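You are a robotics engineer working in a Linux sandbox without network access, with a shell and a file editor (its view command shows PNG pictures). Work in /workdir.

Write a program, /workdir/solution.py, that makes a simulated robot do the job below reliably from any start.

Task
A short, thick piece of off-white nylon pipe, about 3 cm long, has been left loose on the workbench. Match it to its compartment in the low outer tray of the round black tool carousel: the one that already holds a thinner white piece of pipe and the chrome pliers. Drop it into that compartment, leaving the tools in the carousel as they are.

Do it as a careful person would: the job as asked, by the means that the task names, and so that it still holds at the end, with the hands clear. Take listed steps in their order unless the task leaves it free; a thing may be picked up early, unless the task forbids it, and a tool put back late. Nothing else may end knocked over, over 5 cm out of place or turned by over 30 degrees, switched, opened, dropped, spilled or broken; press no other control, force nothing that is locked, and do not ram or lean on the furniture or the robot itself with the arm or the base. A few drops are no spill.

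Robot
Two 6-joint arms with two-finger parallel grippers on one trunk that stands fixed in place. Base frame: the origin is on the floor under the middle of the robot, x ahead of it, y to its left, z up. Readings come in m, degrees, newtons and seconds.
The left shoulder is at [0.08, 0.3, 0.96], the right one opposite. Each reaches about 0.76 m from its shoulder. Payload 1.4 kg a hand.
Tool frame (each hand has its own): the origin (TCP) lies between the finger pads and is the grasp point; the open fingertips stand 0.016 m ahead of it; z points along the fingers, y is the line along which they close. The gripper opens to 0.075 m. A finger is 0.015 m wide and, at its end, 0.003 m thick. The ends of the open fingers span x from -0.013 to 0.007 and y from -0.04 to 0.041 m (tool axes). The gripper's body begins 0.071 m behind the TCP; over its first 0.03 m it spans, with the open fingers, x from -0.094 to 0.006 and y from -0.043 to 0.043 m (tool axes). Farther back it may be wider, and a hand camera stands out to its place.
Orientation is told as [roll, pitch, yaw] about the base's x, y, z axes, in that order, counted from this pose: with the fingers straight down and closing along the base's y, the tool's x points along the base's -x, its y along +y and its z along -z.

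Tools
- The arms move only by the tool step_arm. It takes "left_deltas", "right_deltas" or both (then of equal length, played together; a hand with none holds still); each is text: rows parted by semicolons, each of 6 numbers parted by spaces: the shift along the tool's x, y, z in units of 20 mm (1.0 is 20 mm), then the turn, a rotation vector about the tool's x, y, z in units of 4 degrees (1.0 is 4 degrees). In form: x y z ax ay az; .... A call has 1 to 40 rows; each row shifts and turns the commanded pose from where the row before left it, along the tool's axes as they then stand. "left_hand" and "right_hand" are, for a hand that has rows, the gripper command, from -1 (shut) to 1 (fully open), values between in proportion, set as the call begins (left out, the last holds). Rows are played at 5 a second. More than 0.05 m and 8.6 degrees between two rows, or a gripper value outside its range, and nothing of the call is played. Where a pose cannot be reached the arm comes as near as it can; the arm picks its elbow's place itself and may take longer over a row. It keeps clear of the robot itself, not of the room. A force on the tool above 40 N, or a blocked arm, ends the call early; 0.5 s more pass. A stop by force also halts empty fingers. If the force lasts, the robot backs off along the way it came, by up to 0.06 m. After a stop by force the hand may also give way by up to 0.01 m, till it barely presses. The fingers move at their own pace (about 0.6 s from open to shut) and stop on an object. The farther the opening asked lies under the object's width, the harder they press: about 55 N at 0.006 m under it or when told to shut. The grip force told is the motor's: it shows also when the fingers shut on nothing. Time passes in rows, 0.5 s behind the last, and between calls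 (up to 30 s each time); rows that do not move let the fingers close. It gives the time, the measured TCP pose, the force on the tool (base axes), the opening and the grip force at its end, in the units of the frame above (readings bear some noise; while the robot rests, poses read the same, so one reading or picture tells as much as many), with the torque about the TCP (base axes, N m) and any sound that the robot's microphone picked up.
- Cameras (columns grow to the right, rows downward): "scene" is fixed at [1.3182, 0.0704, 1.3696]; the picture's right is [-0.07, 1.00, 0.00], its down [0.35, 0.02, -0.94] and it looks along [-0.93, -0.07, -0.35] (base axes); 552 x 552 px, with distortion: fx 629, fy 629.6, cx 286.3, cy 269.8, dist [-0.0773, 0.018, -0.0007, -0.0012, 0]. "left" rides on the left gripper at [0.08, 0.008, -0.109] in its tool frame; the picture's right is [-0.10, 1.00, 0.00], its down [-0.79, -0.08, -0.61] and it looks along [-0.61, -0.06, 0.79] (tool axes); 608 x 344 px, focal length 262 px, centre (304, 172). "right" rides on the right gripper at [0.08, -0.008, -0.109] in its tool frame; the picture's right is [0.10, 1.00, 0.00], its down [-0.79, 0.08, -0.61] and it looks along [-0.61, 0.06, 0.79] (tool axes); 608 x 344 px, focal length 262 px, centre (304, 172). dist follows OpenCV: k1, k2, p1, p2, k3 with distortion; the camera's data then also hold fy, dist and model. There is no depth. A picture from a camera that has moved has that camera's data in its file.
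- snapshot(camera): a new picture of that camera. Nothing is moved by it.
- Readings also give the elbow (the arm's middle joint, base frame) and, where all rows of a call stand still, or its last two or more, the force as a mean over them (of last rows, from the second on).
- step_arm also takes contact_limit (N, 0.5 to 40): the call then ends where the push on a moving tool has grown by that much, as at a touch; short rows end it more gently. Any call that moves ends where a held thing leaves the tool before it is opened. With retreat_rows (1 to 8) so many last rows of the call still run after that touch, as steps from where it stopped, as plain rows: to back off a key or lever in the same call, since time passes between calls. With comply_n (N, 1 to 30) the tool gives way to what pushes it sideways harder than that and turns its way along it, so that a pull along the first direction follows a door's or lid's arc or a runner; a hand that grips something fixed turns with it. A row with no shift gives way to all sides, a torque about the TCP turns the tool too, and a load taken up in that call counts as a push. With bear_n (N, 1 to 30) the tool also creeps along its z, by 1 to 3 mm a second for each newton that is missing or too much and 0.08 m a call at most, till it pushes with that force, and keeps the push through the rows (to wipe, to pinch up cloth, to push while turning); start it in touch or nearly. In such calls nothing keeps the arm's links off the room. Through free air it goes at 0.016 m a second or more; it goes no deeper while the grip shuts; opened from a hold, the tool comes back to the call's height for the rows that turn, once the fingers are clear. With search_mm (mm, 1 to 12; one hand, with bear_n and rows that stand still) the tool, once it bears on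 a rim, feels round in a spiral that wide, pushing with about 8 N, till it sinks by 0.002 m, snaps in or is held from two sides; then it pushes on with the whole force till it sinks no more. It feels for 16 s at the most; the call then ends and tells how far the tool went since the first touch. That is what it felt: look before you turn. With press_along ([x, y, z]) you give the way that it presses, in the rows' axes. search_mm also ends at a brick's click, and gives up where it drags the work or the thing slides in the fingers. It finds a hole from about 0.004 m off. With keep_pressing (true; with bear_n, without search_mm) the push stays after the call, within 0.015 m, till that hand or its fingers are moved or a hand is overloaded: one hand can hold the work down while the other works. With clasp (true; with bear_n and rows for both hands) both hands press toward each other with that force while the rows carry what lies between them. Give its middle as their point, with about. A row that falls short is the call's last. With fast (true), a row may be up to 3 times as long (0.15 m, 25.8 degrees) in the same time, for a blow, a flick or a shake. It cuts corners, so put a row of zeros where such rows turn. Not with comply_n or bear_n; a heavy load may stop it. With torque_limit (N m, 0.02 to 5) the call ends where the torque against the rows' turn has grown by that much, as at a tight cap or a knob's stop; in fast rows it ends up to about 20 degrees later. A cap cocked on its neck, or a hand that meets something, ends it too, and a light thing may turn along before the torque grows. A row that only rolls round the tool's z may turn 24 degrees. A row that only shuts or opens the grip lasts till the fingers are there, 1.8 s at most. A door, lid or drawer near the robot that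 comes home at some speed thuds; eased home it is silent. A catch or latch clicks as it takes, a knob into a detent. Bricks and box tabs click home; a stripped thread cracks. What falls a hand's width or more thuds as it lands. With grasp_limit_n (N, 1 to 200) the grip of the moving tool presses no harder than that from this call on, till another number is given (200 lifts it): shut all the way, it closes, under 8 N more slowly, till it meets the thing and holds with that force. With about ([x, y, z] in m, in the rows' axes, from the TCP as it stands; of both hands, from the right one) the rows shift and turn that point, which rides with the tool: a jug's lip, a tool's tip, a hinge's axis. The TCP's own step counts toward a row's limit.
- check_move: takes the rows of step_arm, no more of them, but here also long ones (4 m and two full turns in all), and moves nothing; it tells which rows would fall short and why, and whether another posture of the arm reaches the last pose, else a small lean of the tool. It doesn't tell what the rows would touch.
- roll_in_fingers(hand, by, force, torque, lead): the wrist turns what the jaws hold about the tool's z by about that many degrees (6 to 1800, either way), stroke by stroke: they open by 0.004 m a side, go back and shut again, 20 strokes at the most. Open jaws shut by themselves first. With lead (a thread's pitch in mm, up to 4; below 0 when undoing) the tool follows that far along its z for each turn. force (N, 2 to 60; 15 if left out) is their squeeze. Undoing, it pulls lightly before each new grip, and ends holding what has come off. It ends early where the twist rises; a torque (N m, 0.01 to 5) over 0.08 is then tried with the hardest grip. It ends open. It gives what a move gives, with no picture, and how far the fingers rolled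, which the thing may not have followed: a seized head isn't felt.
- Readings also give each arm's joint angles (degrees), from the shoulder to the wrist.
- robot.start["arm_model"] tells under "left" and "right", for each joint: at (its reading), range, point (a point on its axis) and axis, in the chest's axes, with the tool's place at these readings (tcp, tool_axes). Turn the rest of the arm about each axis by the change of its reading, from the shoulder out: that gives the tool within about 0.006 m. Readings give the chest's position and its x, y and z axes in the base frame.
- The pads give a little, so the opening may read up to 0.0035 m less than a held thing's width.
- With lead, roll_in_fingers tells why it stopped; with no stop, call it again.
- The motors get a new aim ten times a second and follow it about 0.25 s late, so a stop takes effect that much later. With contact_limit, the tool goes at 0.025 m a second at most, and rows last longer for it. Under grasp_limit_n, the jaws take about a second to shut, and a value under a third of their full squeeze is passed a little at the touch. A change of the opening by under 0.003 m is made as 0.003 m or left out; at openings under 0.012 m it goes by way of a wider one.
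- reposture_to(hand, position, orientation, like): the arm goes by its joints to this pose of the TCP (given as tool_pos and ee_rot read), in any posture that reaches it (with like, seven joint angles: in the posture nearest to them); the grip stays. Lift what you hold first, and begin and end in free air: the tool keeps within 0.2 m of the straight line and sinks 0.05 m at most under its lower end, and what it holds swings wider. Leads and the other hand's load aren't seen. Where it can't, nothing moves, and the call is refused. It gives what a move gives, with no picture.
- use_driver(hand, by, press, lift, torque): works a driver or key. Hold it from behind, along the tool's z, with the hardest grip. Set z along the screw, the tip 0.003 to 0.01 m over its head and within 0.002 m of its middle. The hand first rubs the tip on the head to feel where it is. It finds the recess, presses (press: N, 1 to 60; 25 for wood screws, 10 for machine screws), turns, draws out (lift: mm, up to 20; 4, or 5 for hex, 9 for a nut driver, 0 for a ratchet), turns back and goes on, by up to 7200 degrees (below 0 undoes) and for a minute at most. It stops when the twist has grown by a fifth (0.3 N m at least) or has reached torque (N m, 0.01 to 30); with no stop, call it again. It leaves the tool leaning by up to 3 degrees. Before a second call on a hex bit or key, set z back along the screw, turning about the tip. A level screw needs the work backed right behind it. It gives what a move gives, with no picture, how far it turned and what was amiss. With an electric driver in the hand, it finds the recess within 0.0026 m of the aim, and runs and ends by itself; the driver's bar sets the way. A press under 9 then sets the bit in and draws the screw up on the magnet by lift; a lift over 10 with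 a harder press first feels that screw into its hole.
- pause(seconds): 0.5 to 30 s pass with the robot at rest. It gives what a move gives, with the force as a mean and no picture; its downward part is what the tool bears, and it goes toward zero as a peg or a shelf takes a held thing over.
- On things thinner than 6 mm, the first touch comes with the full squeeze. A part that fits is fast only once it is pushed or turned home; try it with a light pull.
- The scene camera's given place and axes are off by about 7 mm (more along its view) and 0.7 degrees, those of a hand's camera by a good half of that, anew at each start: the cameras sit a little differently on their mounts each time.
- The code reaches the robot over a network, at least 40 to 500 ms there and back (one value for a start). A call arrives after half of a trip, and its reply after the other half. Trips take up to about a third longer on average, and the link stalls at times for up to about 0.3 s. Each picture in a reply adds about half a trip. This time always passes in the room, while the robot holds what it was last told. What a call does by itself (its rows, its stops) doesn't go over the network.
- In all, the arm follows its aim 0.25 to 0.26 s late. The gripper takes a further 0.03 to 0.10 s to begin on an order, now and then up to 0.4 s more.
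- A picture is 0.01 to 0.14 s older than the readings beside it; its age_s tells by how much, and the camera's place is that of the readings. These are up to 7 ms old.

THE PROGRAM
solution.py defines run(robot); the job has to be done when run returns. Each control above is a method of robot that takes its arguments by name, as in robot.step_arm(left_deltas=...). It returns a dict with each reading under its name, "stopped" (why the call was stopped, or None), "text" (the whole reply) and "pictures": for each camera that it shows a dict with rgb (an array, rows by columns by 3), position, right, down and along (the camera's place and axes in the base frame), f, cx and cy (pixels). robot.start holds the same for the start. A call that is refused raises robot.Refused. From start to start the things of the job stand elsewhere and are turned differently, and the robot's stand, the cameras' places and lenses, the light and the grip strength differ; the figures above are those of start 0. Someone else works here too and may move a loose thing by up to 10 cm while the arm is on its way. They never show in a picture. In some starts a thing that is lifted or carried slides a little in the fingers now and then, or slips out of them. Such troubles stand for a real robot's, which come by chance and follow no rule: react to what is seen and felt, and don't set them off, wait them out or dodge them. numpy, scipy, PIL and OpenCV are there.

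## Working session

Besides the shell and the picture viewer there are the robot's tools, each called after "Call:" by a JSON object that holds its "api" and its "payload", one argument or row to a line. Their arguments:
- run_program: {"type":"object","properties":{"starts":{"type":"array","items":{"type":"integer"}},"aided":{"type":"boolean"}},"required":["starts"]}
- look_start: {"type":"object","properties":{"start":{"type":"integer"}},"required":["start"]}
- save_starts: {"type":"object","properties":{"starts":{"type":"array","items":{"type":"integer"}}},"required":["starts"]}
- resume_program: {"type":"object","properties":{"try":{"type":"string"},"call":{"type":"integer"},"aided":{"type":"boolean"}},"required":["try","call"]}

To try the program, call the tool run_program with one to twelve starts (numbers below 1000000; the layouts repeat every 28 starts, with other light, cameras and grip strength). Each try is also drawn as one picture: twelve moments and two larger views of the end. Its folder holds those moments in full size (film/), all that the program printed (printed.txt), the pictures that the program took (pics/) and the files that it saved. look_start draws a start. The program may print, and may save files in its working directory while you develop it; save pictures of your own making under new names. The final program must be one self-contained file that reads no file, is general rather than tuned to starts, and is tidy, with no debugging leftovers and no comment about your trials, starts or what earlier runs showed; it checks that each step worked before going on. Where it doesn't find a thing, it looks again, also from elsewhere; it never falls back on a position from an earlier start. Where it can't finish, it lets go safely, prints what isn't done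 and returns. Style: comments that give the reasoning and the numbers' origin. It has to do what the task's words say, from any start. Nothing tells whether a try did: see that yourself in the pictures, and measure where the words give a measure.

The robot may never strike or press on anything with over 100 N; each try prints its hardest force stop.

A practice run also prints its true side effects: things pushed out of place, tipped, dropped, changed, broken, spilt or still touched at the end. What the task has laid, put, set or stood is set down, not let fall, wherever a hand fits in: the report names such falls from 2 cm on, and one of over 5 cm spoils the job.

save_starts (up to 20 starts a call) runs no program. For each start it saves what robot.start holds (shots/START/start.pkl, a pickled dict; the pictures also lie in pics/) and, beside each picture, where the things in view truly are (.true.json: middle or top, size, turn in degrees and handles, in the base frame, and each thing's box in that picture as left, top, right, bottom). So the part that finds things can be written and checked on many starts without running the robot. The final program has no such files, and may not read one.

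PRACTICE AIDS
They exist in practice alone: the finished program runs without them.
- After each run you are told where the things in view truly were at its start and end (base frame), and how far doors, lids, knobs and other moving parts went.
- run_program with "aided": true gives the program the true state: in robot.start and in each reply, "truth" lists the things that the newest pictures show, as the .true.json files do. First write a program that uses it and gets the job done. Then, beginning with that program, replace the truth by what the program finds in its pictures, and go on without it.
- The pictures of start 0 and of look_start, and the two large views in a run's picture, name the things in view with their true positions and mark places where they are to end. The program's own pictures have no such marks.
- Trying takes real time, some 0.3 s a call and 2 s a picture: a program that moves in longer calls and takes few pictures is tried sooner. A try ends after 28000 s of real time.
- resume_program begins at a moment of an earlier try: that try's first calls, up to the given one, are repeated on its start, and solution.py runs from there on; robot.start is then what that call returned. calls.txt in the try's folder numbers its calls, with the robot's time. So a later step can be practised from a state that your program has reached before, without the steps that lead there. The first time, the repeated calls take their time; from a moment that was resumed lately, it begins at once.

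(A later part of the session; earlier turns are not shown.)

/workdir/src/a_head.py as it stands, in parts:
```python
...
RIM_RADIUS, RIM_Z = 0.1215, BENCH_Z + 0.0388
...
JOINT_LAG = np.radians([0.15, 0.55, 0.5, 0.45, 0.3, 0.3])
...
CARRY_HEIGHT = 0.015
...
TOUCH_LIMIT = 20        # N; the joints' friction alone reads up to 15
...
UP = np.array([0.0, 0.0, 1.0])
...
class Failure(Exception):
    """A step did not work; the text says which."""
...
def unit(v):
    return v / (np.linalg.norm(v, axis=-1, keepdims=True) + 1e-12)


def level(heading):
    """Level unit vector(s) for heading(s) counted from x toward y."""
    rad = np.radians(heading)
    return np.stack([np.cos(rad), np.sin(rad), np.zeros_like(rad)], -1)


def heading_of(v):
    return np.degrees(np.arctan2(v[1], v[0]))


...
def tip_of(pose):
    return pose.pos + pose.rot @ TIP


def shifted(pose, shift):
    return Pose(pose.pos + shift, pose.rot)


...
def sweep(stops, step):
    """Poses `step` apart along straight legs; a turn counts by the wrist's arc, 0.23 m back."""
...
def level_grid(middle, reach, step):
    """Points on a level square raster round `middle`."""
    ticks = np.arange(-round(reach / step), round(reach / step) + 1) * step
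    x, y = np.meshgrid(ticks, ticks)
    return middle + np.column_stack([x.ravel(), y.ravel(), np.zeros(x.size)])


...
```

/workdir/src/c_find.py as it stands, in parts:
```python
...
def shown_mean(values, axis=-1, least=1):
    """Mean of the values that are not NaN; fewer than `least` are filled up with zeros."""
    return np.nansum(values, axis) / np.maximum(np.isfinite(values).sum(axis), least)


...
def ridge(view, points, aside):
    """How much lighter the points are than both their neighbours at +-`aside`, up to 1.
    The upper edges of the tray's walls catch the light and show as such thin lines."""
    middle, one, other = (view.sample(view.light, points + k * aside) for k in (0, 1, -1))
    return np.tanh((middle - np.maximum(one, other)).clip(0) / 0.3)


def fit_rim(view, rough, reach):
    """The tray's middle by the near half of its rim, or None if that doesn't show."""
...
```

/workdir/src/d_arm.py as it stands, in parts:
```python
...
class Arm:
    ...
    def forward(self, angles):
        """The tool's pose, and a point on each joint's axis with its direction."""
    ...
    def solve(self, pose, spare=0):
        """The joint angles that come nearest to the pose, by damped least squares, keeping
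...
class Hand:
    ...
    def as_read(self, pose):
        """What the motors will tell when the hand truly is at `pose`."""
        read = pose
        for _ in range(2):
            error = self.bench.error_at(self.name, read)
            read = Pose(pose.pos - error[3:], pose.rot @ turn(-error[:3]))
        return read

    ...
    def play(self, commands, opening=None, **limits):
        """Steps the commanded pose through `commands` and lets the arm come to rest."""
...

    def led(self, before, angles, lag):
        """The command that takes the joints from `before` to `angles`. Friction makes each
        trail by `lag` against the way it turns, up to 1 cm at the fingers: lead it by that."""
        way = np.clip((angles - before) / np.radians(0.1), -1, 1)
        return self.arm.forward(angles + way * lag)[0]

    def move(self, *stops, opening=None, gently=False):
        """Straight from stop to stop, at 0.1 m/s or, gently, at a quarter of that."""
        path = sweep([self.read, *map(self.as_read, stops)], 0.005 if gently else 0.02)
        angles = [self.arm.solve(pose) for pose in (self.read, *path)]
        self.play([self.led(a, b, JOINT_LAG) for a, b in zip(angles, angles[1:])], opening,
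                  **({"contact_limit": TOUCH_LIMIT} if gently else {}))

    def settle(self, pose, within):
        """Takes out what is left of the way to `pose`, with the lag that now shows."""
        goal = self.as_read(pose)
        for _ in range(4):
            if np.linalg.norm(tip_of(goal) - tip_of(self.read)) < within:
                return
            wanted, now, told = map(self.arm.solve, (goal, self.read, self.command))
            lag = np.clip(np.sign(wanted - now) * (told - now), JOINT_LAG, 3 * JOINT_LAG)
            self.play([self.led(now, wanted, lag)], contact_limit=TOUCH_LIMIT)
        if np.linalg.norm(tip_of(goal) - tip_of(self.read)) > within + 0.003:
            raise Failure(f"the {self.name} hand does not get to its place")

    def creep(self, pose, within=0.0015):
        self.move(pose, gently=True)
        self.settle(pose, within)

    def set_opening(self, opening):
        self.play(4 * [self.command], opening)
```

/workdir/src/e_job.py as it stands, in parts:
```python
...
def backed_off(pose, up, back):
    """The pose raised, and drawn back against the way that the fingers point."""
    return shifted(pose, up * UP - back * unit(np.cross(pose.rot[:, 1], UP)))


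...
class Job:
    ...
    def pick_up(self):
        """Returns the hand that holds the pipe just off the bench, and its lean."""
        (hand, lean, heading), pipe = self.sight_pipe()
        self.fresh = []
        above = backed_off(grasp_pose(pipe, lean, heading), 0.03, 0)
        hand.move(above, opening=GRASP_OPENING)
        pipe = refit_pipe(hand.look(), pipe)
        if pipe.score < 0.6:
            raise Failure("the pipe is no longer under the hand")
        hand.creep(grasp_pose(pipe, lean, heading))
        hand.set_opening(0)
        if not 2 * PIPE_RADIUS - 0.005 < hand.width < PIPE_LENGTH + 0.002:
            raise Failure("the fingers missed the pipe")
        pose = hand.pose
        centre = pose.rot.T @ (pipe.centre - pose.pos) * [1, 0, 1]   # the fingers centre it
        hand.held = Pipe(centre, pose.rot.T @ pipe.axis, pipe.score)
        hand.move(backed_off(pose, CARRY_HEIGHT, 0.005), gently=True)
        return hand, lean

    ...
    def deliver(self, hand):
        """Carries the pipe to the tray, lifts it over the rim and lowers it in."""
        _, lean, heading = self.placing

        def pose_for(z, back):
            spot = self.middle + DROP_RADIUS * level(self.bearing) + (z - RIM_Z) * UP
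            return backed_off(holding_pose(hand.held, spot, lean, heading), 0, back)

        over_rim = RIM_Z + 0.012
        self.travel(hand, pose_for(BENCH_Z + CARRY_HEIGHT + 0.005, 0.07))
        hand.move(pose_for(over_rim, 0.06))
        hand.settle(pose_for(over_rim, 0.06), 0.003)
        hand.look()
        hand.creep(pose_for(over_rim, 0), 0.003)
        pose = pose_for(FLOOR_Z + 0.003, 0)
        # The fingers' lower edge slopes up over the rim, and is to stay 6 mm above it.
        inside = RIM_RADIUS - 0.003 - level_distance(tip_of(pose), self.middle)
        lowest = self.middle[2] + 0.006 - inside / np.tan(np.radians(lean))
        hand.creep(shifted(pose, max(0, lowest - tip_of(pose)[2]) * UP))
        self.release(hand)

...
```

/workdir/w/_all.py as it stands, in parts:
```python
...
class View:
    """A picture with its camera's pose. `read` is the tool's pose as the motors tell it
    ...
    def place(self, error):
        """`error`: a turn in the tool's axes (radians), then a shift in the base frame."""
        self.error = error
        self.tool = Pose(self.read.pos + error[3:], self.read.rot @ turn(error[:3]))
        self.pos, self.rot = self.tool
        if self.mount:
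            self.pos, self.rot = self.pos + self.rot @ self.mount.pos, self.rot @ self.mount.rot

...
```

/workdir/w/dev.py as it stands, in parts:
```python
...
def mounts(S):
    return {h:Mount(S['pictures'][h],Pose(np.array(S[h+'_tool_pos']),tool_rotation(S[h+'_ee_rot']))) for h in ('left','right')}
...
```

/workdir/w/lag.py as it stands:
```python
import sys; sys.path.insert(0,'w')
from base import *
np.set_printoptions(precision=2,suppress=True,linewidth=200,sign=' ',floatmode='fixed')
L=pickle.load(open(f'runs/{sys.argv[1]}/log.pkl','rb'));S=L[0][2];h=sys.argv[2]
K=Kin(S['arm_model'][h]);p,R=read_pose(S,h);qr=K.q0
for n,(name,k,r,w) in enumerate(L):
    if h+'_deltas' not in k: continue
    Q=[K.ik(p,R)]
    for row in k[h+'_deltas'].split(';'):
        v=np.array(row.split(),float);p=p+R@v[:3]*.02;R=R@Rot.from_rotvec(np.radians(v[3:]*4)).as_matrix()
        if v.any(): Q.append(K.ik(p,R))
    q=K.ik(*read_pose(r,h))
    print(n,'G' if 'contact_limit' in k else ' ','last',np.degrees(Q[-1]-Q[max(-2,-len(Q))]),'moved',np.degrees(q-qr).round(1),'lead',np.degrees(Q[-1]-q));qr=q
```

Call:
{"api": "run_program", "payload": {
  "starts": [0,4,25,26],
  "aided": true
}}

```text
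start 0: the program ran to its end; ended at 91 s after 51 calls; force stops 0; side effects: none; picture: runs/007_start0/film.png
truly, at the start (base frame, m): thick nylon spacer middle [0.608, 0.103, 0.863], turned 41.0 degrees; deck hatch plate middle [0.75, -0.36, 0.853], turned -90.0 degrees; chrome flat-nose pliers middle [0.663, -0.056, 0.939], turned -87.0 degrees; tray power lead middle [0.762, 0.305, 0.921], turned to 0.0 degrees (shut 0.0, open -25.0); steel probe middle [0.685, -0.074, 0.947], turned 117.0 degrees; flat precision screwdriver middle [0.747, -0.126, 0.96], turned 115.0 degrees; notched glue spreader middle [0.717, 0.066, 0.899], turned -163.0 degrees; round file middle [0.702, -0.055, 0.993], turned 115.0 degrees; wedge gauge middle [0.669, -0.003, 0.882], turned -65.0 degrees; steel parts dish middle [0.75, -0.53, 0.871], turned -90.0 degrees; mini tube cutter middle [0.742, 0.042, 0.875], turned -65.0 degrees; tool carousel middle [0.75, -0.05, 0.894], turned to 0.0 degrees (shut 0.0, open 360.0); flux brush middle [0.728, 0.034, 0.969], turned 115.0 degrees; wooden dowel middle [0.735, 0.025, 0.962], turned 114.0 degrees; small steel hex key middle [0.809, 0.167, 0.866], turned -54.0 degrees; medium steel hex key middle [0.813, 0.166, 0.867], turned -54.0 degrees
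truly, at the end (base frame, m): thick nylon spacer middle [0.672, -0.114, 0.876], turned 43.0 degrees; vice screw bar middle [0.355, -0.62, 0.896], turned to 0.0 degrees (shut 0.0, open 200.0); vice jaw middle [0.43, -0.62, 0.92], slid to 0.0 (shut 0.0, open 0.08)
truly, parts that move: tray power lead turns from 0 (shut) to -25 (open) degrees: 0 at the start, 0 to 0 on the way, 0 at the end; tool carousel turns from 0 (shut) to 360 (open) degrees: 0 at the start, 0 to 0 on the way, 0 at the end; flat-nose pliers handle turns from 0 (shut) to 28 (open) degrees: -0 at the start, -0 to -0 on the way, -0 at the end; rudder servo wheel turns from 0 (shut) to 45 (open) degrees: 0 at the start, 0 to 0 on the way, 0 at the end; vice screw bar turns from 0 (shut) to 200 (open) degrees: 0 at the start, 0 to 0 on the way, 0 at the end; vice jaw slides from 0 (shut) to 80 (open) mm: 0 at the start, 0 to 0 on the way, 0 at the end
Trying again, as the right hand does not get to its place.

start 4: the program ran to its end; ended at 80 s after 36 calls; force stops 0; side effects: none; picture: runs/007_start4/film.png
truly, at the start (base frame, m): thick nylon spacer middle [0.506, 0.059, 0.863], turned 65.0 degrees; carousel front pocket top [0.668, -0.057, 0.863], turned -145.0 degrees; thin nylon spacer middle [0.643, -0.034, 0.875], turned -90.0 degrees; wedge gauge middle [0.669, 0.047, 0.882], turned -65.0 degrees; tray power lead middle [0.762, 0.355, 0.921], turned to 0.0 degrees (shut 0.0, open -25.0); steel parts dish middle [0.75, -0.48, 0.871], turned -90.0 degrees; chrome flat-nose pliers middle [0.663, -0.006, 0.939], turned -87.0 degrees; steel probe middle [0.685, -0.024, 0.947], turned 117.0 degrees; flux brush middle [0.728, 0.084, 0.969], turned 115.0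 degrees; flat-nose pliers handle middle [0.671, -0.006, 0.937], turned to -0.0 degrees (shut 0.0, open 28.0); wooden dowel middle [0.735, 0.075, 0.962], turned 114.0 degrees; flat precision screwdriver middle [0.747, -0.076, 0.96], turned 115.0 degrees; rudder servo wheel middle [0.808, 0.393, 0.954], turned to 0.0 degrees (shut 0.0, open 45.0); detail brush middle [0.732, 0.046, 0.997], turned 115.0 degrees; small steel hex key middle [0.809, 0.217, 0.866], turned -54.0 degrees; round file middle [0.702, -0.005, 0.993], turned 115.0 degrees
truly, at the end (base frame, m): thick nylon spacer middle [0.673, -0.062, 0.876], turned 64.0 degrees; carousel front pocket top [0.668, -0.057, 0.863], turned -145.0 degrees; vice screw bar middle [0.355, -0.57, 0.896], turned to 0.0 degrees (shut 0.0, open 200.0); vice jaw middle [0.43, -0.57, 0.92], slid to 0.0 (shut 0.0, open 0.08); tray power lead middle [0.762, 0.355, 0.921], turned to 0.0 degrees (shut 0.0, open -25.0)
truly, parts that move: tray power lead turns from 0 (shut) to -25 (open) degrees: 0 at the start, 0 to 0 on the way, 0 at the end; flat-nose pliers handle turns from 0 (shut) to 28 (open) degrees: -0 at the start, -0 to -0 on the way, -0 at the end; rudder servo wheel turns from 0 (shut) to 45 (open) degrees: 0 at the start, 0 to 0 on the way, 0 at the end; tool carousel turns from 0 (shut) to 360 (open) degrees: 0 at the start, 0 to 0 on the way, 0 at the end; vice screw bar turns from 0 (shut) to 200 (open) degrees: 0 at the start, 0 to 0 on the way, 0 at the end; vice jaw slides from 0 (shut) to 80 (open) mm: 0 at the start, 0 to 0 on the way, 0 at the end

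start 25: the program ran to its end; ended at 123 s after 54 calls; force stops 0; side effects: none; picture: runs/007_start25/film.png
truly, at the start (base frame, m): thick nylon spacer middle [0.552, 0.071, 0.863], turned -42.0 degrees; carousel front pocket top [0.568, -0.107, 0.863], turned -145.0 degrees; thin nylon spacer middle [0.543, -0.084, 0.875], turned -90.0 degrees; deck hatch plate middle [0.65, -0.36, 0.853], turned -90.0 degrees; steel probe middle [0.585, -0.074, 0.947], turned 117.0 degrees; chrome flat-nose pliers middle [0.563, -0.056, 0.939], turned -87.0 degrees; flat-nose pliers handle middle [0.571, -0.056, 0.937], turned to -0.0 degrees (shut 0.0, open 28.0); flat precision screwdriver middle [0.647, -0.126, 0.96], turned 115.0 degrees; notched glue spreader middle [0.617, 0.066, 0.899], turned -163.0 degrees; round file middle [0.602, -0.055, 0.993], turned 115.0 degrees; vice jaw middle [0.33, -0.62, 0.92], slid to 0.0 (shut 0.0, open 0.08); steel parts dish middle [0.65, -0.53, 0.871], turned -90.0 degrees; wedge gauge middle [0.569, -0.003, 0.882], turned -65.0 degrees; small steel hex key middle [0.709, 0.167, 0.866], turned -54.0 degrees; vice screw bar middle [0.255, -0.62, 0.896], turned to 0.0 degrees (shut 0.0, open 200.0); mini tube cutter middle [0.642, 0.042, 0.875], turned -65.0 degrees
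truly, at the end (base frame, m): thick nylon spacer middle [0.574, -0.112, 0.876], turned -40.0 degrees; carousel front pocket top [0.568, -0.107, 0.863], turned -145.0 degrees; vice jaw middle [0.33, -0.62, 0.92], slid to 0.0 (shut 0.0, open 0.08); vice screw bar middle [0.255, -0.62, 0.896], turned to 0.0 degrees (shut 0.0, open 200.0); deck hatch plate middle [0.65, -0.36, 0.853], turned -90.0 degrees; steel parts dish middle [0.65, -0.53, 0.871], turned -90.0 degrees; thin nylon spacer middle [0.543, -0.084, 0.875], turned -90.0 degrees; steel probe middle [0.585, -0.074, 0.947], turned 117.0 degrees; chrome flat-nose pliers middle [0.563, -0.056, 0.939], turned -87.0 degrees; flat-nose pliers handle middle [0.571, -0.056, 0.937], turned to -0.0 degrees (shut 0.0, open 28.0); flat precision screwdriver middle [0.647, -0.126, 0.96], turned 115.0 degrees; round file middle [0.602, -0.055, 0.993], turned 115.0 degrees; submarine drive tray middle [0.743, 0.412, 0.912], turned -90.0 degrees; notched glue spreader middle [0.617, 0.066, 0.899], turned -163.0 degrees
truly, parts that move: flat-nose pliers handle turns from 0 (shut) to 28 (open) degrees: -0 at the start, -0 to -0 on the way, -0 at the end; vice jaw slides from 0 (shut) to 80 (open) mm: 0 at the start, 0 to 0 on the way, 0 at the end; vice screw bar turns from 0 (shut) to 200 (open) degrees: 0 at the start, 0 to 0 on the way, 0 at the end; tray power lead turns from 0 (shut) to -25 (open) degrees: 0 at the start, 0 to 0 on the way, 0 at the end; tool carousel turns from 0 (shut) to 360 (open) degrees: 0 at the start, 0 to 0 on the way, -0 at the end; rudder servo wheel turns from 0 (shut) to 45 (open) degrees: 0 at the start, 0 to 0 on the way, 0 at the end; plane servo wheel turns from 0 (shut) to 45 (open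) degrees: -0 at the start, -0 to -0 on the way, -0 at the end

start 26: the program ran to its end; ended at 62 s after 33 calls; force stops 0; side effects: none; picture: runs/007_start26/film.png
truly, at the start (base frame, m): thick nylon spacer middle [0.46, -0.072, 0.863], turned 136.0 degrees; carousel front pocket top [0.568, -0.157, 0.863], turned -145.0 degrees; thin nylon spacer middle [0.543, -0.134, 0.875], turned -90.0 degrees; chrome flat-nose pliers middle [0.563, -0.106, 0.939], turned -87.0 degrees; steel probe middle [0.585, -0.124, 0.947], turned 117.0 degrees; flat-nose pliers handle middle [0.571, -0.106, 0.937], turned to -0.0 degrees (shut 0.0, open 28.0); tray power lead middle [0.662, 0.255, 0.921], turned to 0.0 degrees (shut 0.0, open -25.0); flat precision screwdriver middle [0.647, -0.176, 0.96], turned 115.0 degrees; round file middle [0.602, -0.105, 0.993], turned 115.0 degrees; wedge gauge middle [0.569, -0.053, 0.882], turned -65.0 degrees; tool carousel middle [0.65, -0.1, 0.894], turned to 0.0 degrees (shut 0.0, open 360.0); cross precision screwdriver middle [0.705, -0.153, 0.96], turned 116.0 degrees; hull end cap middle [0.635, 0.55, 0.858], turned -90.0 degrees; submarine drive tray middle [0.743, 0.362, 0.912], turned -90.0 degrees; detail brush middle [0.632, -0.054, 0.997], turned 115.0 degrees; notched glue spreader middle [0.617, 0.016, 0.899], turned -163.0 degrees
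truly, at the end (base frame, m): thick nylon spacer middle [0.572, -0.16, 0.876], turned 145.0 degrees; carousel front pocket top [0.568, -0.157, 0.863], turned -145.0 degrees; thin nylon spacer middle [0.543, -0.134, 0.875], turned -90.0 degrees; steel probe middle [0.585, -0.124, 0.947], turned 117.0 degrees; chrome flat-nose pliers middle [0.563, -0.106, 0.939], turned -87.0 degrees; deck hatch plate middle [0.65, -0.41, 0.853], turned -90.0 degrees; flat-nose pliers handle middle [0.571, -0.106, 0.937], turned to -0.0 degrees (shut 0.0, open 28.0); tray power lead middle [0.662, 0.255, 0.921], turned to 0.0 degrees (shut 0.0, open -25.0); round file middle [0.602, -0.105, 0.993], turned 115.0 degrees; flat precision screwdriver middle [0.647, -0.176, 0.96], turned 115.0 degrees; hull end cap middle [0.635, 0.55, 0.858], turned -90.0 degrees; rudder servo wheel middle [0.708, 0.293, 0.954], turned to 0.0 degrees (shut 0.0, open 45.0); steel parts dish middle [0.65, -0.58, 0.871], turned -90.0 degrees; plane servo wheel middle [0.732, 0.307, 0.953], turned to -0.0 degrees (shut 0.0, open 45.0); rudder push rod middle [0.746, 0.434, 0.959], slid to -0.0 (shut 0.0, open 0.007); wedge gauge middle [0.569, -0.053, 0.882], turned -65.0 degrees
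truly, parts that move: flat-nose pliers handle turns from 0 (shut) to 28 (open) degrees: -0 at the start, -0 to -0 on the way, -0 at the end; tray power lead turns from 0 (shut) to -25 (open) degrees: 0 at the start, 0 to 0 on the way, 0 at the end; tool carousel turns from 0 (shut) to 360 (open) degrees: 0 at the start, 0 to 0 on the way, 0 at the end; rudder servo wheel turns from 0 (shut) to 45 (open) degrees: 0 at the start, 0 to 0 on the way, 0 at the end; plane servo wheel turns from 0 (shut) to 45 (open) degrees: -0 at the start, -0 to -0 on the way, -0 at the end; rudder push rod slides from 0 (shut) to 7 (open) mm: -0 at the start, -0 to -0 on the way, -0 at the end
```

```bash
cd /workdir; grep -v -e find_pipes runs/007_start0/log.txt | sed -n '20,200p' | sed 's/, / /g' | cut -c1-150; for s in 4 25 26; do grep -e pick_up -e deliver/ -e hand_over -e refit runs/007_start$s/log.txt | sed 's/, / /g; s/ F \[.*//' | cut -c1-120; done
```

```text
11 16.8 r look_at/travel 14 tip [607.3 -146.6 979.8] miss [0.6 -0.1 2.8] F [-7.8 -1.3 -3.3] w 0.0749  
12 snapshot {'camera': 'right'} look_at [0.608 0.103 0.863]
      view right err [-0.65 1.94 -3.91] [0.3 -1.7 -2.8] links [7 11] tips 2
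      fit_rim [749.8 -48.2 888.8]
13 19.1 r look_at/travel 7 tip [579.9 -75.6 983.4] miss [0.8 -0.0 6.4] F [1.0 -0.4 -0.2] w 0.0749  
14 snapshot {'camera': 'right'} look_at [0.608 0.103 0.863]
      view right err [-0.03 1.8 -4.92] [-0.9 -3.4 -4.1] links [6 6 16 7] tips 2
      fit_rim [749.5 -48.8 888.8]
      find_compartment [179.5 197.5 184.5]
15 28.6 r pick_up/hover_over/travel 14 tip [582.6 87.5 932.4] miss [-0.4 0.9 3.4] F [-7.9 -4.6 -2.0] w 0.0749  
16 snapshot {'camera': 'right'} pick_up/hover_over [0.608 0.103 0.863]
      view right err [-0.28 2.29 -4.96] [-0.4 -2.0 -6.5] links [14 14 13 7 9] tips 2
17 31.2 r pick_up 5 tip [606.2 105.8 898.9] miss [-0.4 1.8 4.9] F [-1.5 -1.2 1.0] w 0.05  
18 snapshot {'camera': 'right'} pick_up [0.608 0.103 0.863]
      view right err [-0.34 2.31 -4.98] [-1.1 -3.0 -7.6] links [11 13 10 11 7] tips 2
      refit_pipe ([608.1 105.0 863.5] [0.0 0.0 1.0] 0.9)
19 34.0 r pick_up/creep 9 tip [606.8 105.9 865.3] miss [-1.3 0.9 1.3] F [-2.6 -2.1 1.7] w 0.05  
20 35.2 r pick_up/creep/settle 3 tip [611.1 106.5 863.2] miss [3.0 1.5 -0.8] F [2.2 2.3 1.2] w 0.05  
21 36.5 r pick_up/creep/settle 3 tip [603.8 103.0 853.0] miss [-4.3 -2.0 -11.0] F [8.5 6.0 -0.1] w 0.05  
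22 38.2 r pick_up/creep/settle 3 tip [610.8 107.9 876.3] miss [2.7 2.9 12.3] F [6.8 4.8 0.6] w 0.05  
23 40.3 r pick_up/creep/settle 3 tip [603.7 103.5 857.7] miss [-4.4 -1.4 -6.3] F [-6.2 -5.5 -0.7] w 0.05  
24 43.0 r withdraw 8 tip [600.3 101.7 879.2] miss [-0.1 0.5 -3.4] F [3.5 3.6 -0.6] w 0.05  
25 44.8 r withdraw 6 tip [546.9 61.2 912.9] miss [-0.7 -0.5 -4.8] F [5.4 4.8 -0.4] w 0.05  
26 46.4 r pick_up/search/look_at/travel 4 tip [541.6 64.9 941.6] miss [0.5 -0.6 3.4] F [-7.1 -5.6 -2.1] w 0.0749  
27 snapshot {'camera': 'right'} pick_up/search/look_at [0.608 0.103 0.863]
      view right err [0.08 2.13 -4.75] [1.3 -4.9 -5.3] links [28 28 22 18 18] tips 2
28 49.2 r pick_up/hover_over/travel 5 tip [581.7 87.6 929.7] miss [-1.3 1.1 0.7] F [0.8 0.0 1.2] w 0.0749  
29 snapshot {'camera': 'right'} pick_up/hover_over [0.608 0.103 0.863]
      view right err [-0.25 2.27 -4.92] [-0.4 -2.4 -6.6] links [19 19 15 15 13] tips 2
30 51.9 r pick_up 5 tip [606.4 104.6 898.0] miss [-0.5 0.7 4.0] F [-8.2 -5.5 -1.9] w 0.05  
31 snapshot {'camera': 'right'} pick_up [0.608 0.103 0.863]
      view right err [-0.27 2.27 -4.98] [-1.2 -3.3 -7.3] links [20 17 11 12 12] tips 2
      refit_pipe ([608.4 104.4 863.5] [0.0 0.0 1.0] 0.9)
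32 54.9 r pick_up/creep 9 tip [607.3 105.3 863.3] miss [-1.0 0.9 -0.7] F [0.7 0.3 1.4] w 0.05  
33 56.1 r pick_up/creep/settle 3 tip [607.9 104.8 867.4] miss [-0.5 0.4 3.4] F [-7.9 -4.8 0.4] w 0.05  
34 57.3 r pick_up/creep/settle 3 tip [607.6 104.3 861.2] miss [-0.8 -0.1 -2.8] F [-4.3 -3.0 -1.0] w 0.05  
35 58.5 r pick_up/creep/settle 3 tip [607.9 104.6 867.3] miss [-0.4 0.2 3.3] F [-5.4 -4.8 -0.4] w 0.05  
36 59.6 r pick_up/creep/settle 3 tip [608.4 105.1 866.7] miss [-0.0 0.7 2.7] F [1.4 0.8 0.7] w 0.05  
37 61.6 r pick_up/set_opening 6 tip [607.9 104.8 863.4] miss [-0.4 0.4 -0.6] F [0.9 0.8 0.5] w 0.0148  
38 63.6 r pick_up 6 tip [602.8 101.0 870.8] miss [-1.1 -0.8 -7.6] F [7.1 4.8 -1.4] w 0.0148  
39 68.0 r deliver/travel 19 tip [616.0 -153.8 886.4] miss [-0.5 0.7 2.5] F [-5.5 -0.6 0.3] w 0.0148  
40 69.3 r deliver 4 tip [624.0 -149.9 915.0] miss [-0.4 -1.6 0.2] F [-4.3 -0.4 -0.4] w 0.0148  
41 snapshot {'camera': 'right'} deliver [0.624 -0.154 0.915]
      view right err [-0.68 1.71 -3.68] [0.6 -2.5 -3.8] links [10 7 6 6 6] tips 2
42 73.2 r deliver/creep 15 tip [671.5 -112.4 918.1] miss [0.1 -1.5 3.4] F [-7.0 -1.8 -0.9] w 0.0148  
43 74.5 r deliver/creep/settle 3 tip [671.0 -112.0 914.5] miss [-0.3 -1.1 -0.2] F [0.7 0.3 2.1] w 0.0148  
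44 76.9 r deliver/creep 9 tip [670.7 -112.4 884.6] miss [-0.6 -1.4 3.3] F [0.1 -0.5 1.4] w 0.0148  
45 78.0 r deliver/creep/settle 3 tip [671.4 -111.7 880.1] miss [0.1 -0.8 -1.2] F [-6.4 -1.9 0.3] w 0.0148  
46 80.0 r deliver/release/set_opening 6 tip [672.5 -111.0 881.6] miss [1.1 -0.0 0.3] F [-6.6 -1.9 -0.9] w 0.0288  
47 82.7 r withdraw 8 tip [668.4 -114.1 901.6] miss [-0.9 -0.6 -5.0] F [-0.4 -0.4 -1.8] w 0.0288  
48 84.5 r withdraw 6 tip [615.3 -153.5 936.8] miss [-2.3 1.0 -4.8] F [6.2 0.1 1.2] w 0.0288  
49 86.2 r is_delivered/look_at/travel 5 tip [610.6 -150.3 978.9] miss [0.5 0.7 1.9] F [-7.9 -1.6 -2.9] w 0.0749  
50 snapshot {'camera': 'right'} is_delivered/look_at [0.672 -0.114 0.876]
      view right err [-0.74 1.7 -3.78] [0.2 -2.1 -2.4] links [15 16 16 23 19] tips 2
51 91.2 r park/travel 20 tip [329.2 -379.0 1010.3] miss [-0.8 1.0 0.3] F [3.9 0.7 1.7] w 0.0749  
      cpu 12.688154673000001
15 33.4 r pick_up/hover_over/travel 9 tip [482.1 38.2 925.7] miss [-0.9 -0.7 -3.3]
16 snapshot {'camera': 'right'} pick_up/hover_over [0.506 0.059 0.863]
17 36.8 r pick_up 5 tip [505.2 55.2 894.0] miss [-1.2 -1.6 -0.0]
18 snapshot {'camera': 'right'} pick_up [0.506 0.059 0.863]
      refit_pipe ([508.4 57.8 863.5] [0.0 0.0 1.0] 0.87)
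19 40.6 r pick_up/creep 9 tip [508.7 57.5 865.5] miss [0.3 -0.3 1.5]
20 42.1 r pick_up/creep/settle 3 tip [508.4 57.4 864.0] miss [-0.1 -0.4 -0.0]
21 44.4 r pick_up/set_opening 6 tip [509.4 59.1 865.0] miss [0.9 1.2 1.0]
22 46.8 r pick_up 6 tip [504.8 54.8 875.8] miss [-0.7 -1.2 -4.3]
23 50.1 r deliver/travel 12 tip [618.8 -107.4 886.6] miss [-0.2 -1.1 1.0]
26 56.5 r deliver/creep 15 tip [673.6 -65.4 919.2] miss [-0.1 -2.7 2.8]
27 57.9 r deliver/creep/settle 3 tip [673.5 -62.7 916.1] miss [-0.3 0.0 -0.3]
28 60.9 r deliver/creep 9 tip [674.1 -64.6 883.6] miss [0.3 -1.9 2.0]
29 62.4 r deliver/creep/settle 3 tip [672.8 -63.7 880.7] miss [-1.0 -0.9 -0.9]
30 63.9 r deliver/creep/settle 3 tip [674.8 -63.2 881.7] miss [1.0 -0.5 0.0]
31 66.6 r deliver/release/set_opening 6 tip [675.0 -63.5 882.0] miss [1.2 -0.8 0.3]
15 32.3 r pick_up/hover_over/park/travel 20 tip [328.0 -379.2 1008.6] miss [-2.0 0.8 -1.4]
16 37.2 l pick_up/hover_over/travel 20 tip [530.3 90.8 931.2] miss [-0.3 0.6 2.2]
17 snapshot {'camera': 'left'} pick_up/hover_over [0.552 0.071 0.863]
18 40.5 l pick_up 5 tip [553.1 73.7 894.8] miss [-0.4 2.0 0.8]
19 snapshot {'camera': 'left'} pick_up [0.552 0.071 0.863]
      refit_pipe ([555.0 70.7 863.5] [0.0 0.0 1.0] 0.98)
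20 44.0 l pick_up/creep 9 tip [555.3 71.5 866.1] miss [0.2 0.8 2.1]
21 45.4 l pick_up/creep/settle 3 tip [555.8 71.1 864.2] miss [0.8 0.4 0.2]
22 47.8 l pick_up/set_opening 6 tip [554.9 71.6 862.4] miss [-0.2 0.8 -1.6]
23 50.3 l pick_up 6 tip [548.5 76.2 872.7] miss [-2.5 1.5 -4.8]
24 53.3 l hand_over/travel 11 tip [428.6 -50.6 874.1] miss [-1.6 0.5 -3.3]
25 55.5 l hand_over/creep 5 tip [431.3 -51.5 863.1] miss [1.0 -0.5 -0.3]
26 57.7 l hand_over/release/set_opening 6 tip [430.5 -51.4 862.3] miss [0.3 -0.4 -1.1]
29 65.3 l pick_up/search/look_at/travel 9 tip [400.1 -31.2 949.8] miss [-0.4 1.0 1.3]
30 snapshot {'camera': 'left'} pick_up/search/look_at [0.428 -0.052 0.863]
31 72.6 l pick_up/hover_over/park/travel 24 tip [329.2 380.6 1010.4] miss [-0.8 0.6 0.4]
32 77.2 r pick_up/hover_over/travel 19 tip [403.0 -67.0 927.0] miss [-1.0 0.4 -2.0]
33 snapshot {'camera': 'right'} pick_up/hover_over [0.428 -0.052 0.863]
34 80.8 r pick_up 5 tip [427.2 -51.9 892.9] miss [-0.8 -0.5 -1.1]
35 snapshot {'camera': 'right'} pick_up [0.428 -0.052 0.863]
      refit_pipe ([429.5 -50.4 863.5] [0.0 0.0 1.0] 0.88)
36 84.2 r pick_up/creep 8 tip [429.2 -51.8 862.9] miss [-0.3 -1.4 -1.1]
37 85.8 r pick_up/creep/settle 3 tip [429.2 -49.8 864.4] miss [-0.3 0.5 0.4]
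38 88.0 r pick_up/set_opening 6 tip [430.2 -48.9 865.6] miss [0.7 1.5 1.6]
39 90.1 r pick_up 6 tip [425.9 -52.1 880.9] miss [-0.2 -0.4 0.3]
40 93.0 r deliver/travel 10 tip [519.0 -156.7 885.8] miss [-0.9 0.8 -0.4]
43 99.1 r deliver/creep 14 tip [574.6 -113.9 917.0] miss [0.3 -0.4 0.1]
44 101.8 r deliver/creep 9 tip [572.2 -114.4 881.7] miss [-2.0 -0.9 -0.4]
45 103.2 r deliver/creep/settle 3 tip [571.7 -114.3 877.5] miss [-2.5 -0.9 -4.6]
46 105.1 r deliver/creep/settle 3 tip [575.8 -113.9 883.0] miss [1.5 -0.5 0.9]
47 106.9 r deliver/creep/settle 3 tip [571.7 -115.4 878.1] miss [-2.6 -2.0 -4.1]
48 108.4 r deliver/creep/settle 3 tip [575.2 -113.3 883.6] miss [1.0 0.2 1.5]
49 110.4 r deliver/release/set_opening 6 tip [574.9 -112.5 883.4] miss [0.6 0.9 1.3]
15 26.6 r pick_up/hover_over/travel 9 tip [437.2 -88.1 927.3] miss [-0.0 -0.8 -1.7]
16 snapshot {'camera': 'right'} pick_up/hover_over [0.46 -0.072 0.863]
17 29.3 r pick_up 4 tip [462.9 -74.3 892.8] miss [-0.1 -2.5 -1.2]
18 snapshot {'camera': 'right'} pick_up [0.46 -0.072 0.863]
      refit_pipe ([463.1 -72.3 863.5] [0.0 0.0 1.0] 0.89)
19 32.2 r pick_up/creep 8 tip [462.3 -73.6 863.3] miss [-0.8 -1.3 -0.7]
20 33.6 r pick_up/creep/settle 3 tip [464.4 -72.5 864.4] miss [1.3 -0.2 0.4]
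21 35.7 r pick_up/set_opening 6 tip [464.7 -72.1 864.6] miss [1.6 0.2 0.6]
22 37.7 r pick_up 6 tip [460.1 -75.1 876.9] miss [-0.3 -0.5 -2.7]
23 40.3 r deliver/travel 10 tip [521.0 -205.4 884.6] miss [-1.0 -0.4 -0.6]
26 45.9 r deliver/creep 15 tip [576.7 -162.0 917.0] miss [-0.1 -0.5 1.0]
27 48.6 r deliver/creep 10 tip [576.7 -161.8 881.8] miss [-0.1 -0.3 0.6]
28 50.6 r deliver/release/set_opening 6 tip [576.7 -161.7 881.6] miss [-0.1 -0.2 0.4]
```

```bash
cd /workdir && python w/lag.py 007_start0 right | tail -22 | head -18
```

```text
25   last [-0.03 -4.82  6.20 -1.45 -0.01 -0.02] moved [ -0.10 -23.00  34.40 -10.80   0.10   0.00] lead [-0.07 -1.16  0.98 -1.14 -0.12 -0.14]
26   last [  0.40   5.59 -15.06  13.56   0.33   0.26] moved [  0.90   8.80 -26.60  25.80   1.10   0.60] lead [ 0.11  0.61  0.08 -0.02 -0.09  0.19]
28   last [-0.27  1.21  0.84 -5.36 -0.34 -0.18] moved [ -0.70   2.60   3.70 -16.20  -1.10  -0.90] lead [-0.29  0.51  0.81 -0.85 -0.20 -0.08]
30   last [-0.05  5.15 -7.26  2.05  0.07  0.09] moved [ -0.10  12.60 -16.50   3.40   0.30   0.20] lead [-0.18  1.07 -0.84  0.60  0.09  0.28]
32 G last [-0.02  0.23  0.62 -0.79 -0.02  0.00] moved [ 0.00  0.70  6.20 -6.50  0.00 -0.00] lead [-0.17  0.62  0.23 -0.31 -0.18  0.03]
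33 G last [-0.15 -0.09 -0.99  0.90 -0.25  0.07] moved [-0.10  0.10 -1.00  1.00 -0.10  0.00] lead [-0.24  0.47  0.29 -0.39 -0.34  0.09]
34 G last [ 0.01 -0.42  0.99 -0.89  0.15 -0.04] moved [-0.00 -0.10  1.50 -1.30 -0.00 -0.00] lead [-0.20  0.12 -0.19  0.02 -0.17  0.06]
35 G last [ 0.07  0.37 -0.98  0.89  0.10  0.01] moved [-0.00  0.00 -1.40  1.20 -0.00  0.00] lead [-0.12  0.46  0.19 -0.31 -0.05  0.03]
36 G last [ 0.04 -0.16  0.99 -0.89  0.06 -0.13] moved [ 0.00  0.10 -0.00 -0.20  0.00 -0.00] lead [-0.10  0.17  1.22 -1.03 -0.01 -0.10]
37   last [ 0.00  0.00  0.00  0.00  0.00  0.00] moved [ 0.00 -0.10  0.80 -0.60  0.10 -0.10] lead [-0.12  0.23  0.45 -0.42 -0.06 -0.01]
38 G last [-0.00 -0.63  0.37  0.26 -0.01 -0.00] moved [ 0.00 -1.70  1.00  1.60 -0.00 -0.00] lead [-0.02 -1.49  1.22 -0.23 -0.01  0.01]
39   last [-0.94  2.47 -4.13  1.67 -0.86 -0.62] moved [-27.60 -28.60  51.60 -24.10 -23.50 -18.50] lead [-0.28  0.98 -0.77  0.58 -0.49 -0.33]
40   last [ 0.22  1.13 -3.64  3.58  0.13  0.17] moved [ 0.40 -0.10 -7.00  7.30  0.50  0.40] lead [ 0.24  0.68 -0.53  0.21  0.09  0.25]
42 G last [ 0.23  1.21 -2.15  0.88  0.15  0.13] moved [  3.30  13.00 -22.90   8.80   2.50   2.00] lead [ 0.22  0.88 -0.39  0.13  0.05  0.22]
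43 G last [ 0.02  0.33  1.00 -0.90 -0.60 -0.54] moved [-0.00  0.20  0.40 -0.40 -0.30 -0.10] lead [ 0.27  1.00  0.26 -0.38 -0.25 -0.25]
44 G last [ 0.02  0.28  0.59 -0.88  0.01 -0.00] moved [ 0.00  1.10  5.00 -6.20  0.00 -0.00] lead [ 0.16  1.05  0.30 -0.69  0.08 -0.00]
45 G last [ 0.13  0.50 -1.00 -0.24  0.12  0.01] moved [ 0.10  0.50  0.20 -0.70  0.00  0.00] lead [ 0.24  1.07 -0.86 -0.27  0.15 -0.03]
46   last [ 0.00  0.00  0.00  0.00  0.00  0.00] moved [ 0.00  0.10 -0.40  0.10  0.00  0.00] lead [ 0.19  0.99 -0.50 -0.33  0.13 -0.06]
```

```bash
cd /workdir && python - <<'E'
p='src/d_arm.py';s=open(p).read()
a=s.index("    def led(self");b=s.index("    def set_opening")
s=s[:a]+'''    def move(self, *stops, opening=None, gently=False):
        """Straight from stop to stop, at 0.1 m/s or, gently, at a quarter of that. Friction
        makes each joint trail against the way it turns, which is up to 1 cm at the fingers,
        so the command leads it by that."""
        path = sweep([self.read, *map(self.as_read, stops)], 0.005 if gently else 0.02)
        angles = np.array([self.arm.solve(pose) for pose in (self.read, *path)])
        ways = np.clip(np.diff(angles, axis=0) / np.radians(0.1), -1, 1)
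        self.play([self.arm.forward(led)[0] for led in angles[1:] + ways * JOINT_LAG], opening,
                  **({"contact_limit": TOUCH_LIMIT} if gently else {}))

    def creep(self, pose, within=0.002):
        """A gentle move, after which the command is nudged on till the hand is there."""
        self.move(pose, gently=True)
        goal = tip_of(self.as_read(pose))
        for _ in range(5):
            miss = goal - tip_of(self.read)
            if not within < np.linalg.norm(miss) < 0.015:   # more is no longer sag or friction
                break
            self.play([shifted(self.command, 0.8 * miss)], contact_limit=TOUCH_LIMIT)
        if np.linalg.norm(goal - tip_of(self.read)) > within + 0.003:
            raise Failure(f"the {self.name} hand does not get to its place")

'''+s[b:]
open(p,'w').write(s)
p='src/e_job.py';s=open(p).read()
s=s.replace('''        hand.move(pose_for(over_rim, 0.06))
        hand.settle(pose_for(over_rim, 0.06), 0.003)
''','''        hand.creep(pose_for(over_rim, 0.06), 0.004)
''').replace("hand.creep(pose_for(over_rim, 0), 0.003)","hand.creep(pose_for(over_rim, 0), 0.004)").replace("hand.move(backed_off(pose, CARRY_HEIGHT, 0.005), gently=True)","hand.creep(backed_off(pose, CARRY_HEIGHT, 0.005), 0.004)")
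open(p,'w').write(s)
E
cat >> w/dev.py <<'E'
def views(run,where=''):
    L=pickle.load(open(f'/workdir/runs/{run}/log.pkl','rb'));M=mounts(L[0][2]);W={};out=[]
    import copy
    for n,(name,k,r,w) in enumerate(L):
        for h in M:
            if h+'_width' in r: W[h]=r[h+'_width']
        if where not in w: continue
        for h,(e,mp) in r.get('errs',{}).items():
            m=None
            if h in M: m=copy.copy(M[h]);m.pos=mp;m.refine=lambda v:None
            v=View(h,r['pictures'][h],m,W.get(h));v.place(e);v.n=n;v.where=w;v.run=run
            t=[t for t in (r.get('truth') or []) if t.get('name')=='thick nylon spacer'];v.truth=t[0] if t else None
            out.append(v)
    return out
def rim_of(run):
    l=[l for l in open(f'/workdir/runs/{run}/log.txt') if 'fit_rim [' in l][1]
    return np.array(eval(l.split('fit_rim')[1]))/1000
def px(v,p):
    u=(p-v.pos)@v.rot@v.lens.T;return u[...,:2]/u[...,2:]
def crop(v,p,w,h,z,pts=(),tag=''):
    c=px(v,p).round();im=cv2.resize(cv2.getRectSubPix(v.rgb,(w,h),tuple(map(float,c))),None,fx=z,fy=z,interpolation=cv2.INTER_CUBIC)[:,:,::-1].copy()
    for q in pts: cv2.circle(im,tuple(((px(v,q)-c+[w/2,h/2])*z).astype(int).tolist()),1,(0,0,255),-1)
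    im=im[::-1,::-1].copy();cv2.putText(im,tag,(2,12),0,.45,(0,255,0));return im
def sheet(T,n):
    T=T+[T[0]*0]*(-len(T)%n);cv2.imwrite('/workdir/w/z.png',np.vstack([np.hstack(T[i:i+n]) for i in range(0,len(T),n)]))
def rings(p):
    a=unit(np.cross(p.axis,[.3,.5,.8]));b=np.cross(p.axis,a)
    return [p.centre+s*p.axis*.0135+.008*(a*np.cos(t)+b*np.sin(t)) for s in(1,-1) for t in np.arange(0,6.28,.52)]
E
cat > w/t6.py <<'E'
exec(open('w/dev.py').read())
T=[]
for run in ['006_start6']+['007_start%d'%s for s in (0,4,25,26)]:
    m=rim_of(run);v=views(run,'deliver')[0]
    outward = level(heading_of(v.pos - m) + np.linspace(-75, 75, 61))
    sight = m + RIM_RADIUS * outward - v.pos
    aside = (unit(np.cross(sight, np.cross(UP, outward)))* np.linalg.norm(sight, axis=1, keepdims=True) * 2.5 / v.focal)
    G=np.vstack([level_grid(m+z*UP,.008,.0005) for z in np.arange(-.005,.0051,.0005)])
    sc=shown_mean(ridge(v,G[:,None]+RIM_RADIUS*outward,aside),least=30);k=sc.argmax()
    print(run,(G[k]-m)*1000,sc[k],[(fit_rim(v,m,.01)-m)*1000])
    T.append(crop(v,m+.1*level(219.),260,100,3,G[k]+RIM_RADIUS*outward[::6],run))
    v=views(run,'is_deliv')[0]
    T[-1]=np.hstack([T[-1],crop(v,m+.1*level(215.),110,75,4)])
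sheet(T,1)
E
python w/t6.py
```

```text
006_start6 [ 1.  -0.5  0.5] 0.8147713082735656 [array([1.75, 0.5 , 0.  ])]
007_start0 [-0.5 -1.   1. ] 0.8432782282594775 [array([1.  , 1.25, 0.  ])]
007_start4 [-1.  -1.5  1. ] 0.761101456939197 [array([ 1.5, -0.5,  0. ])]
007_start25 [-2.5 -1.   1.5] 0.772490704645876 [array([1.25, 1.25, 0.  ])]
007_start26 [-1.5 -2.5  1.5] 0.7620744548860143 [array([1.75, 0.  , 0.  ])]
```

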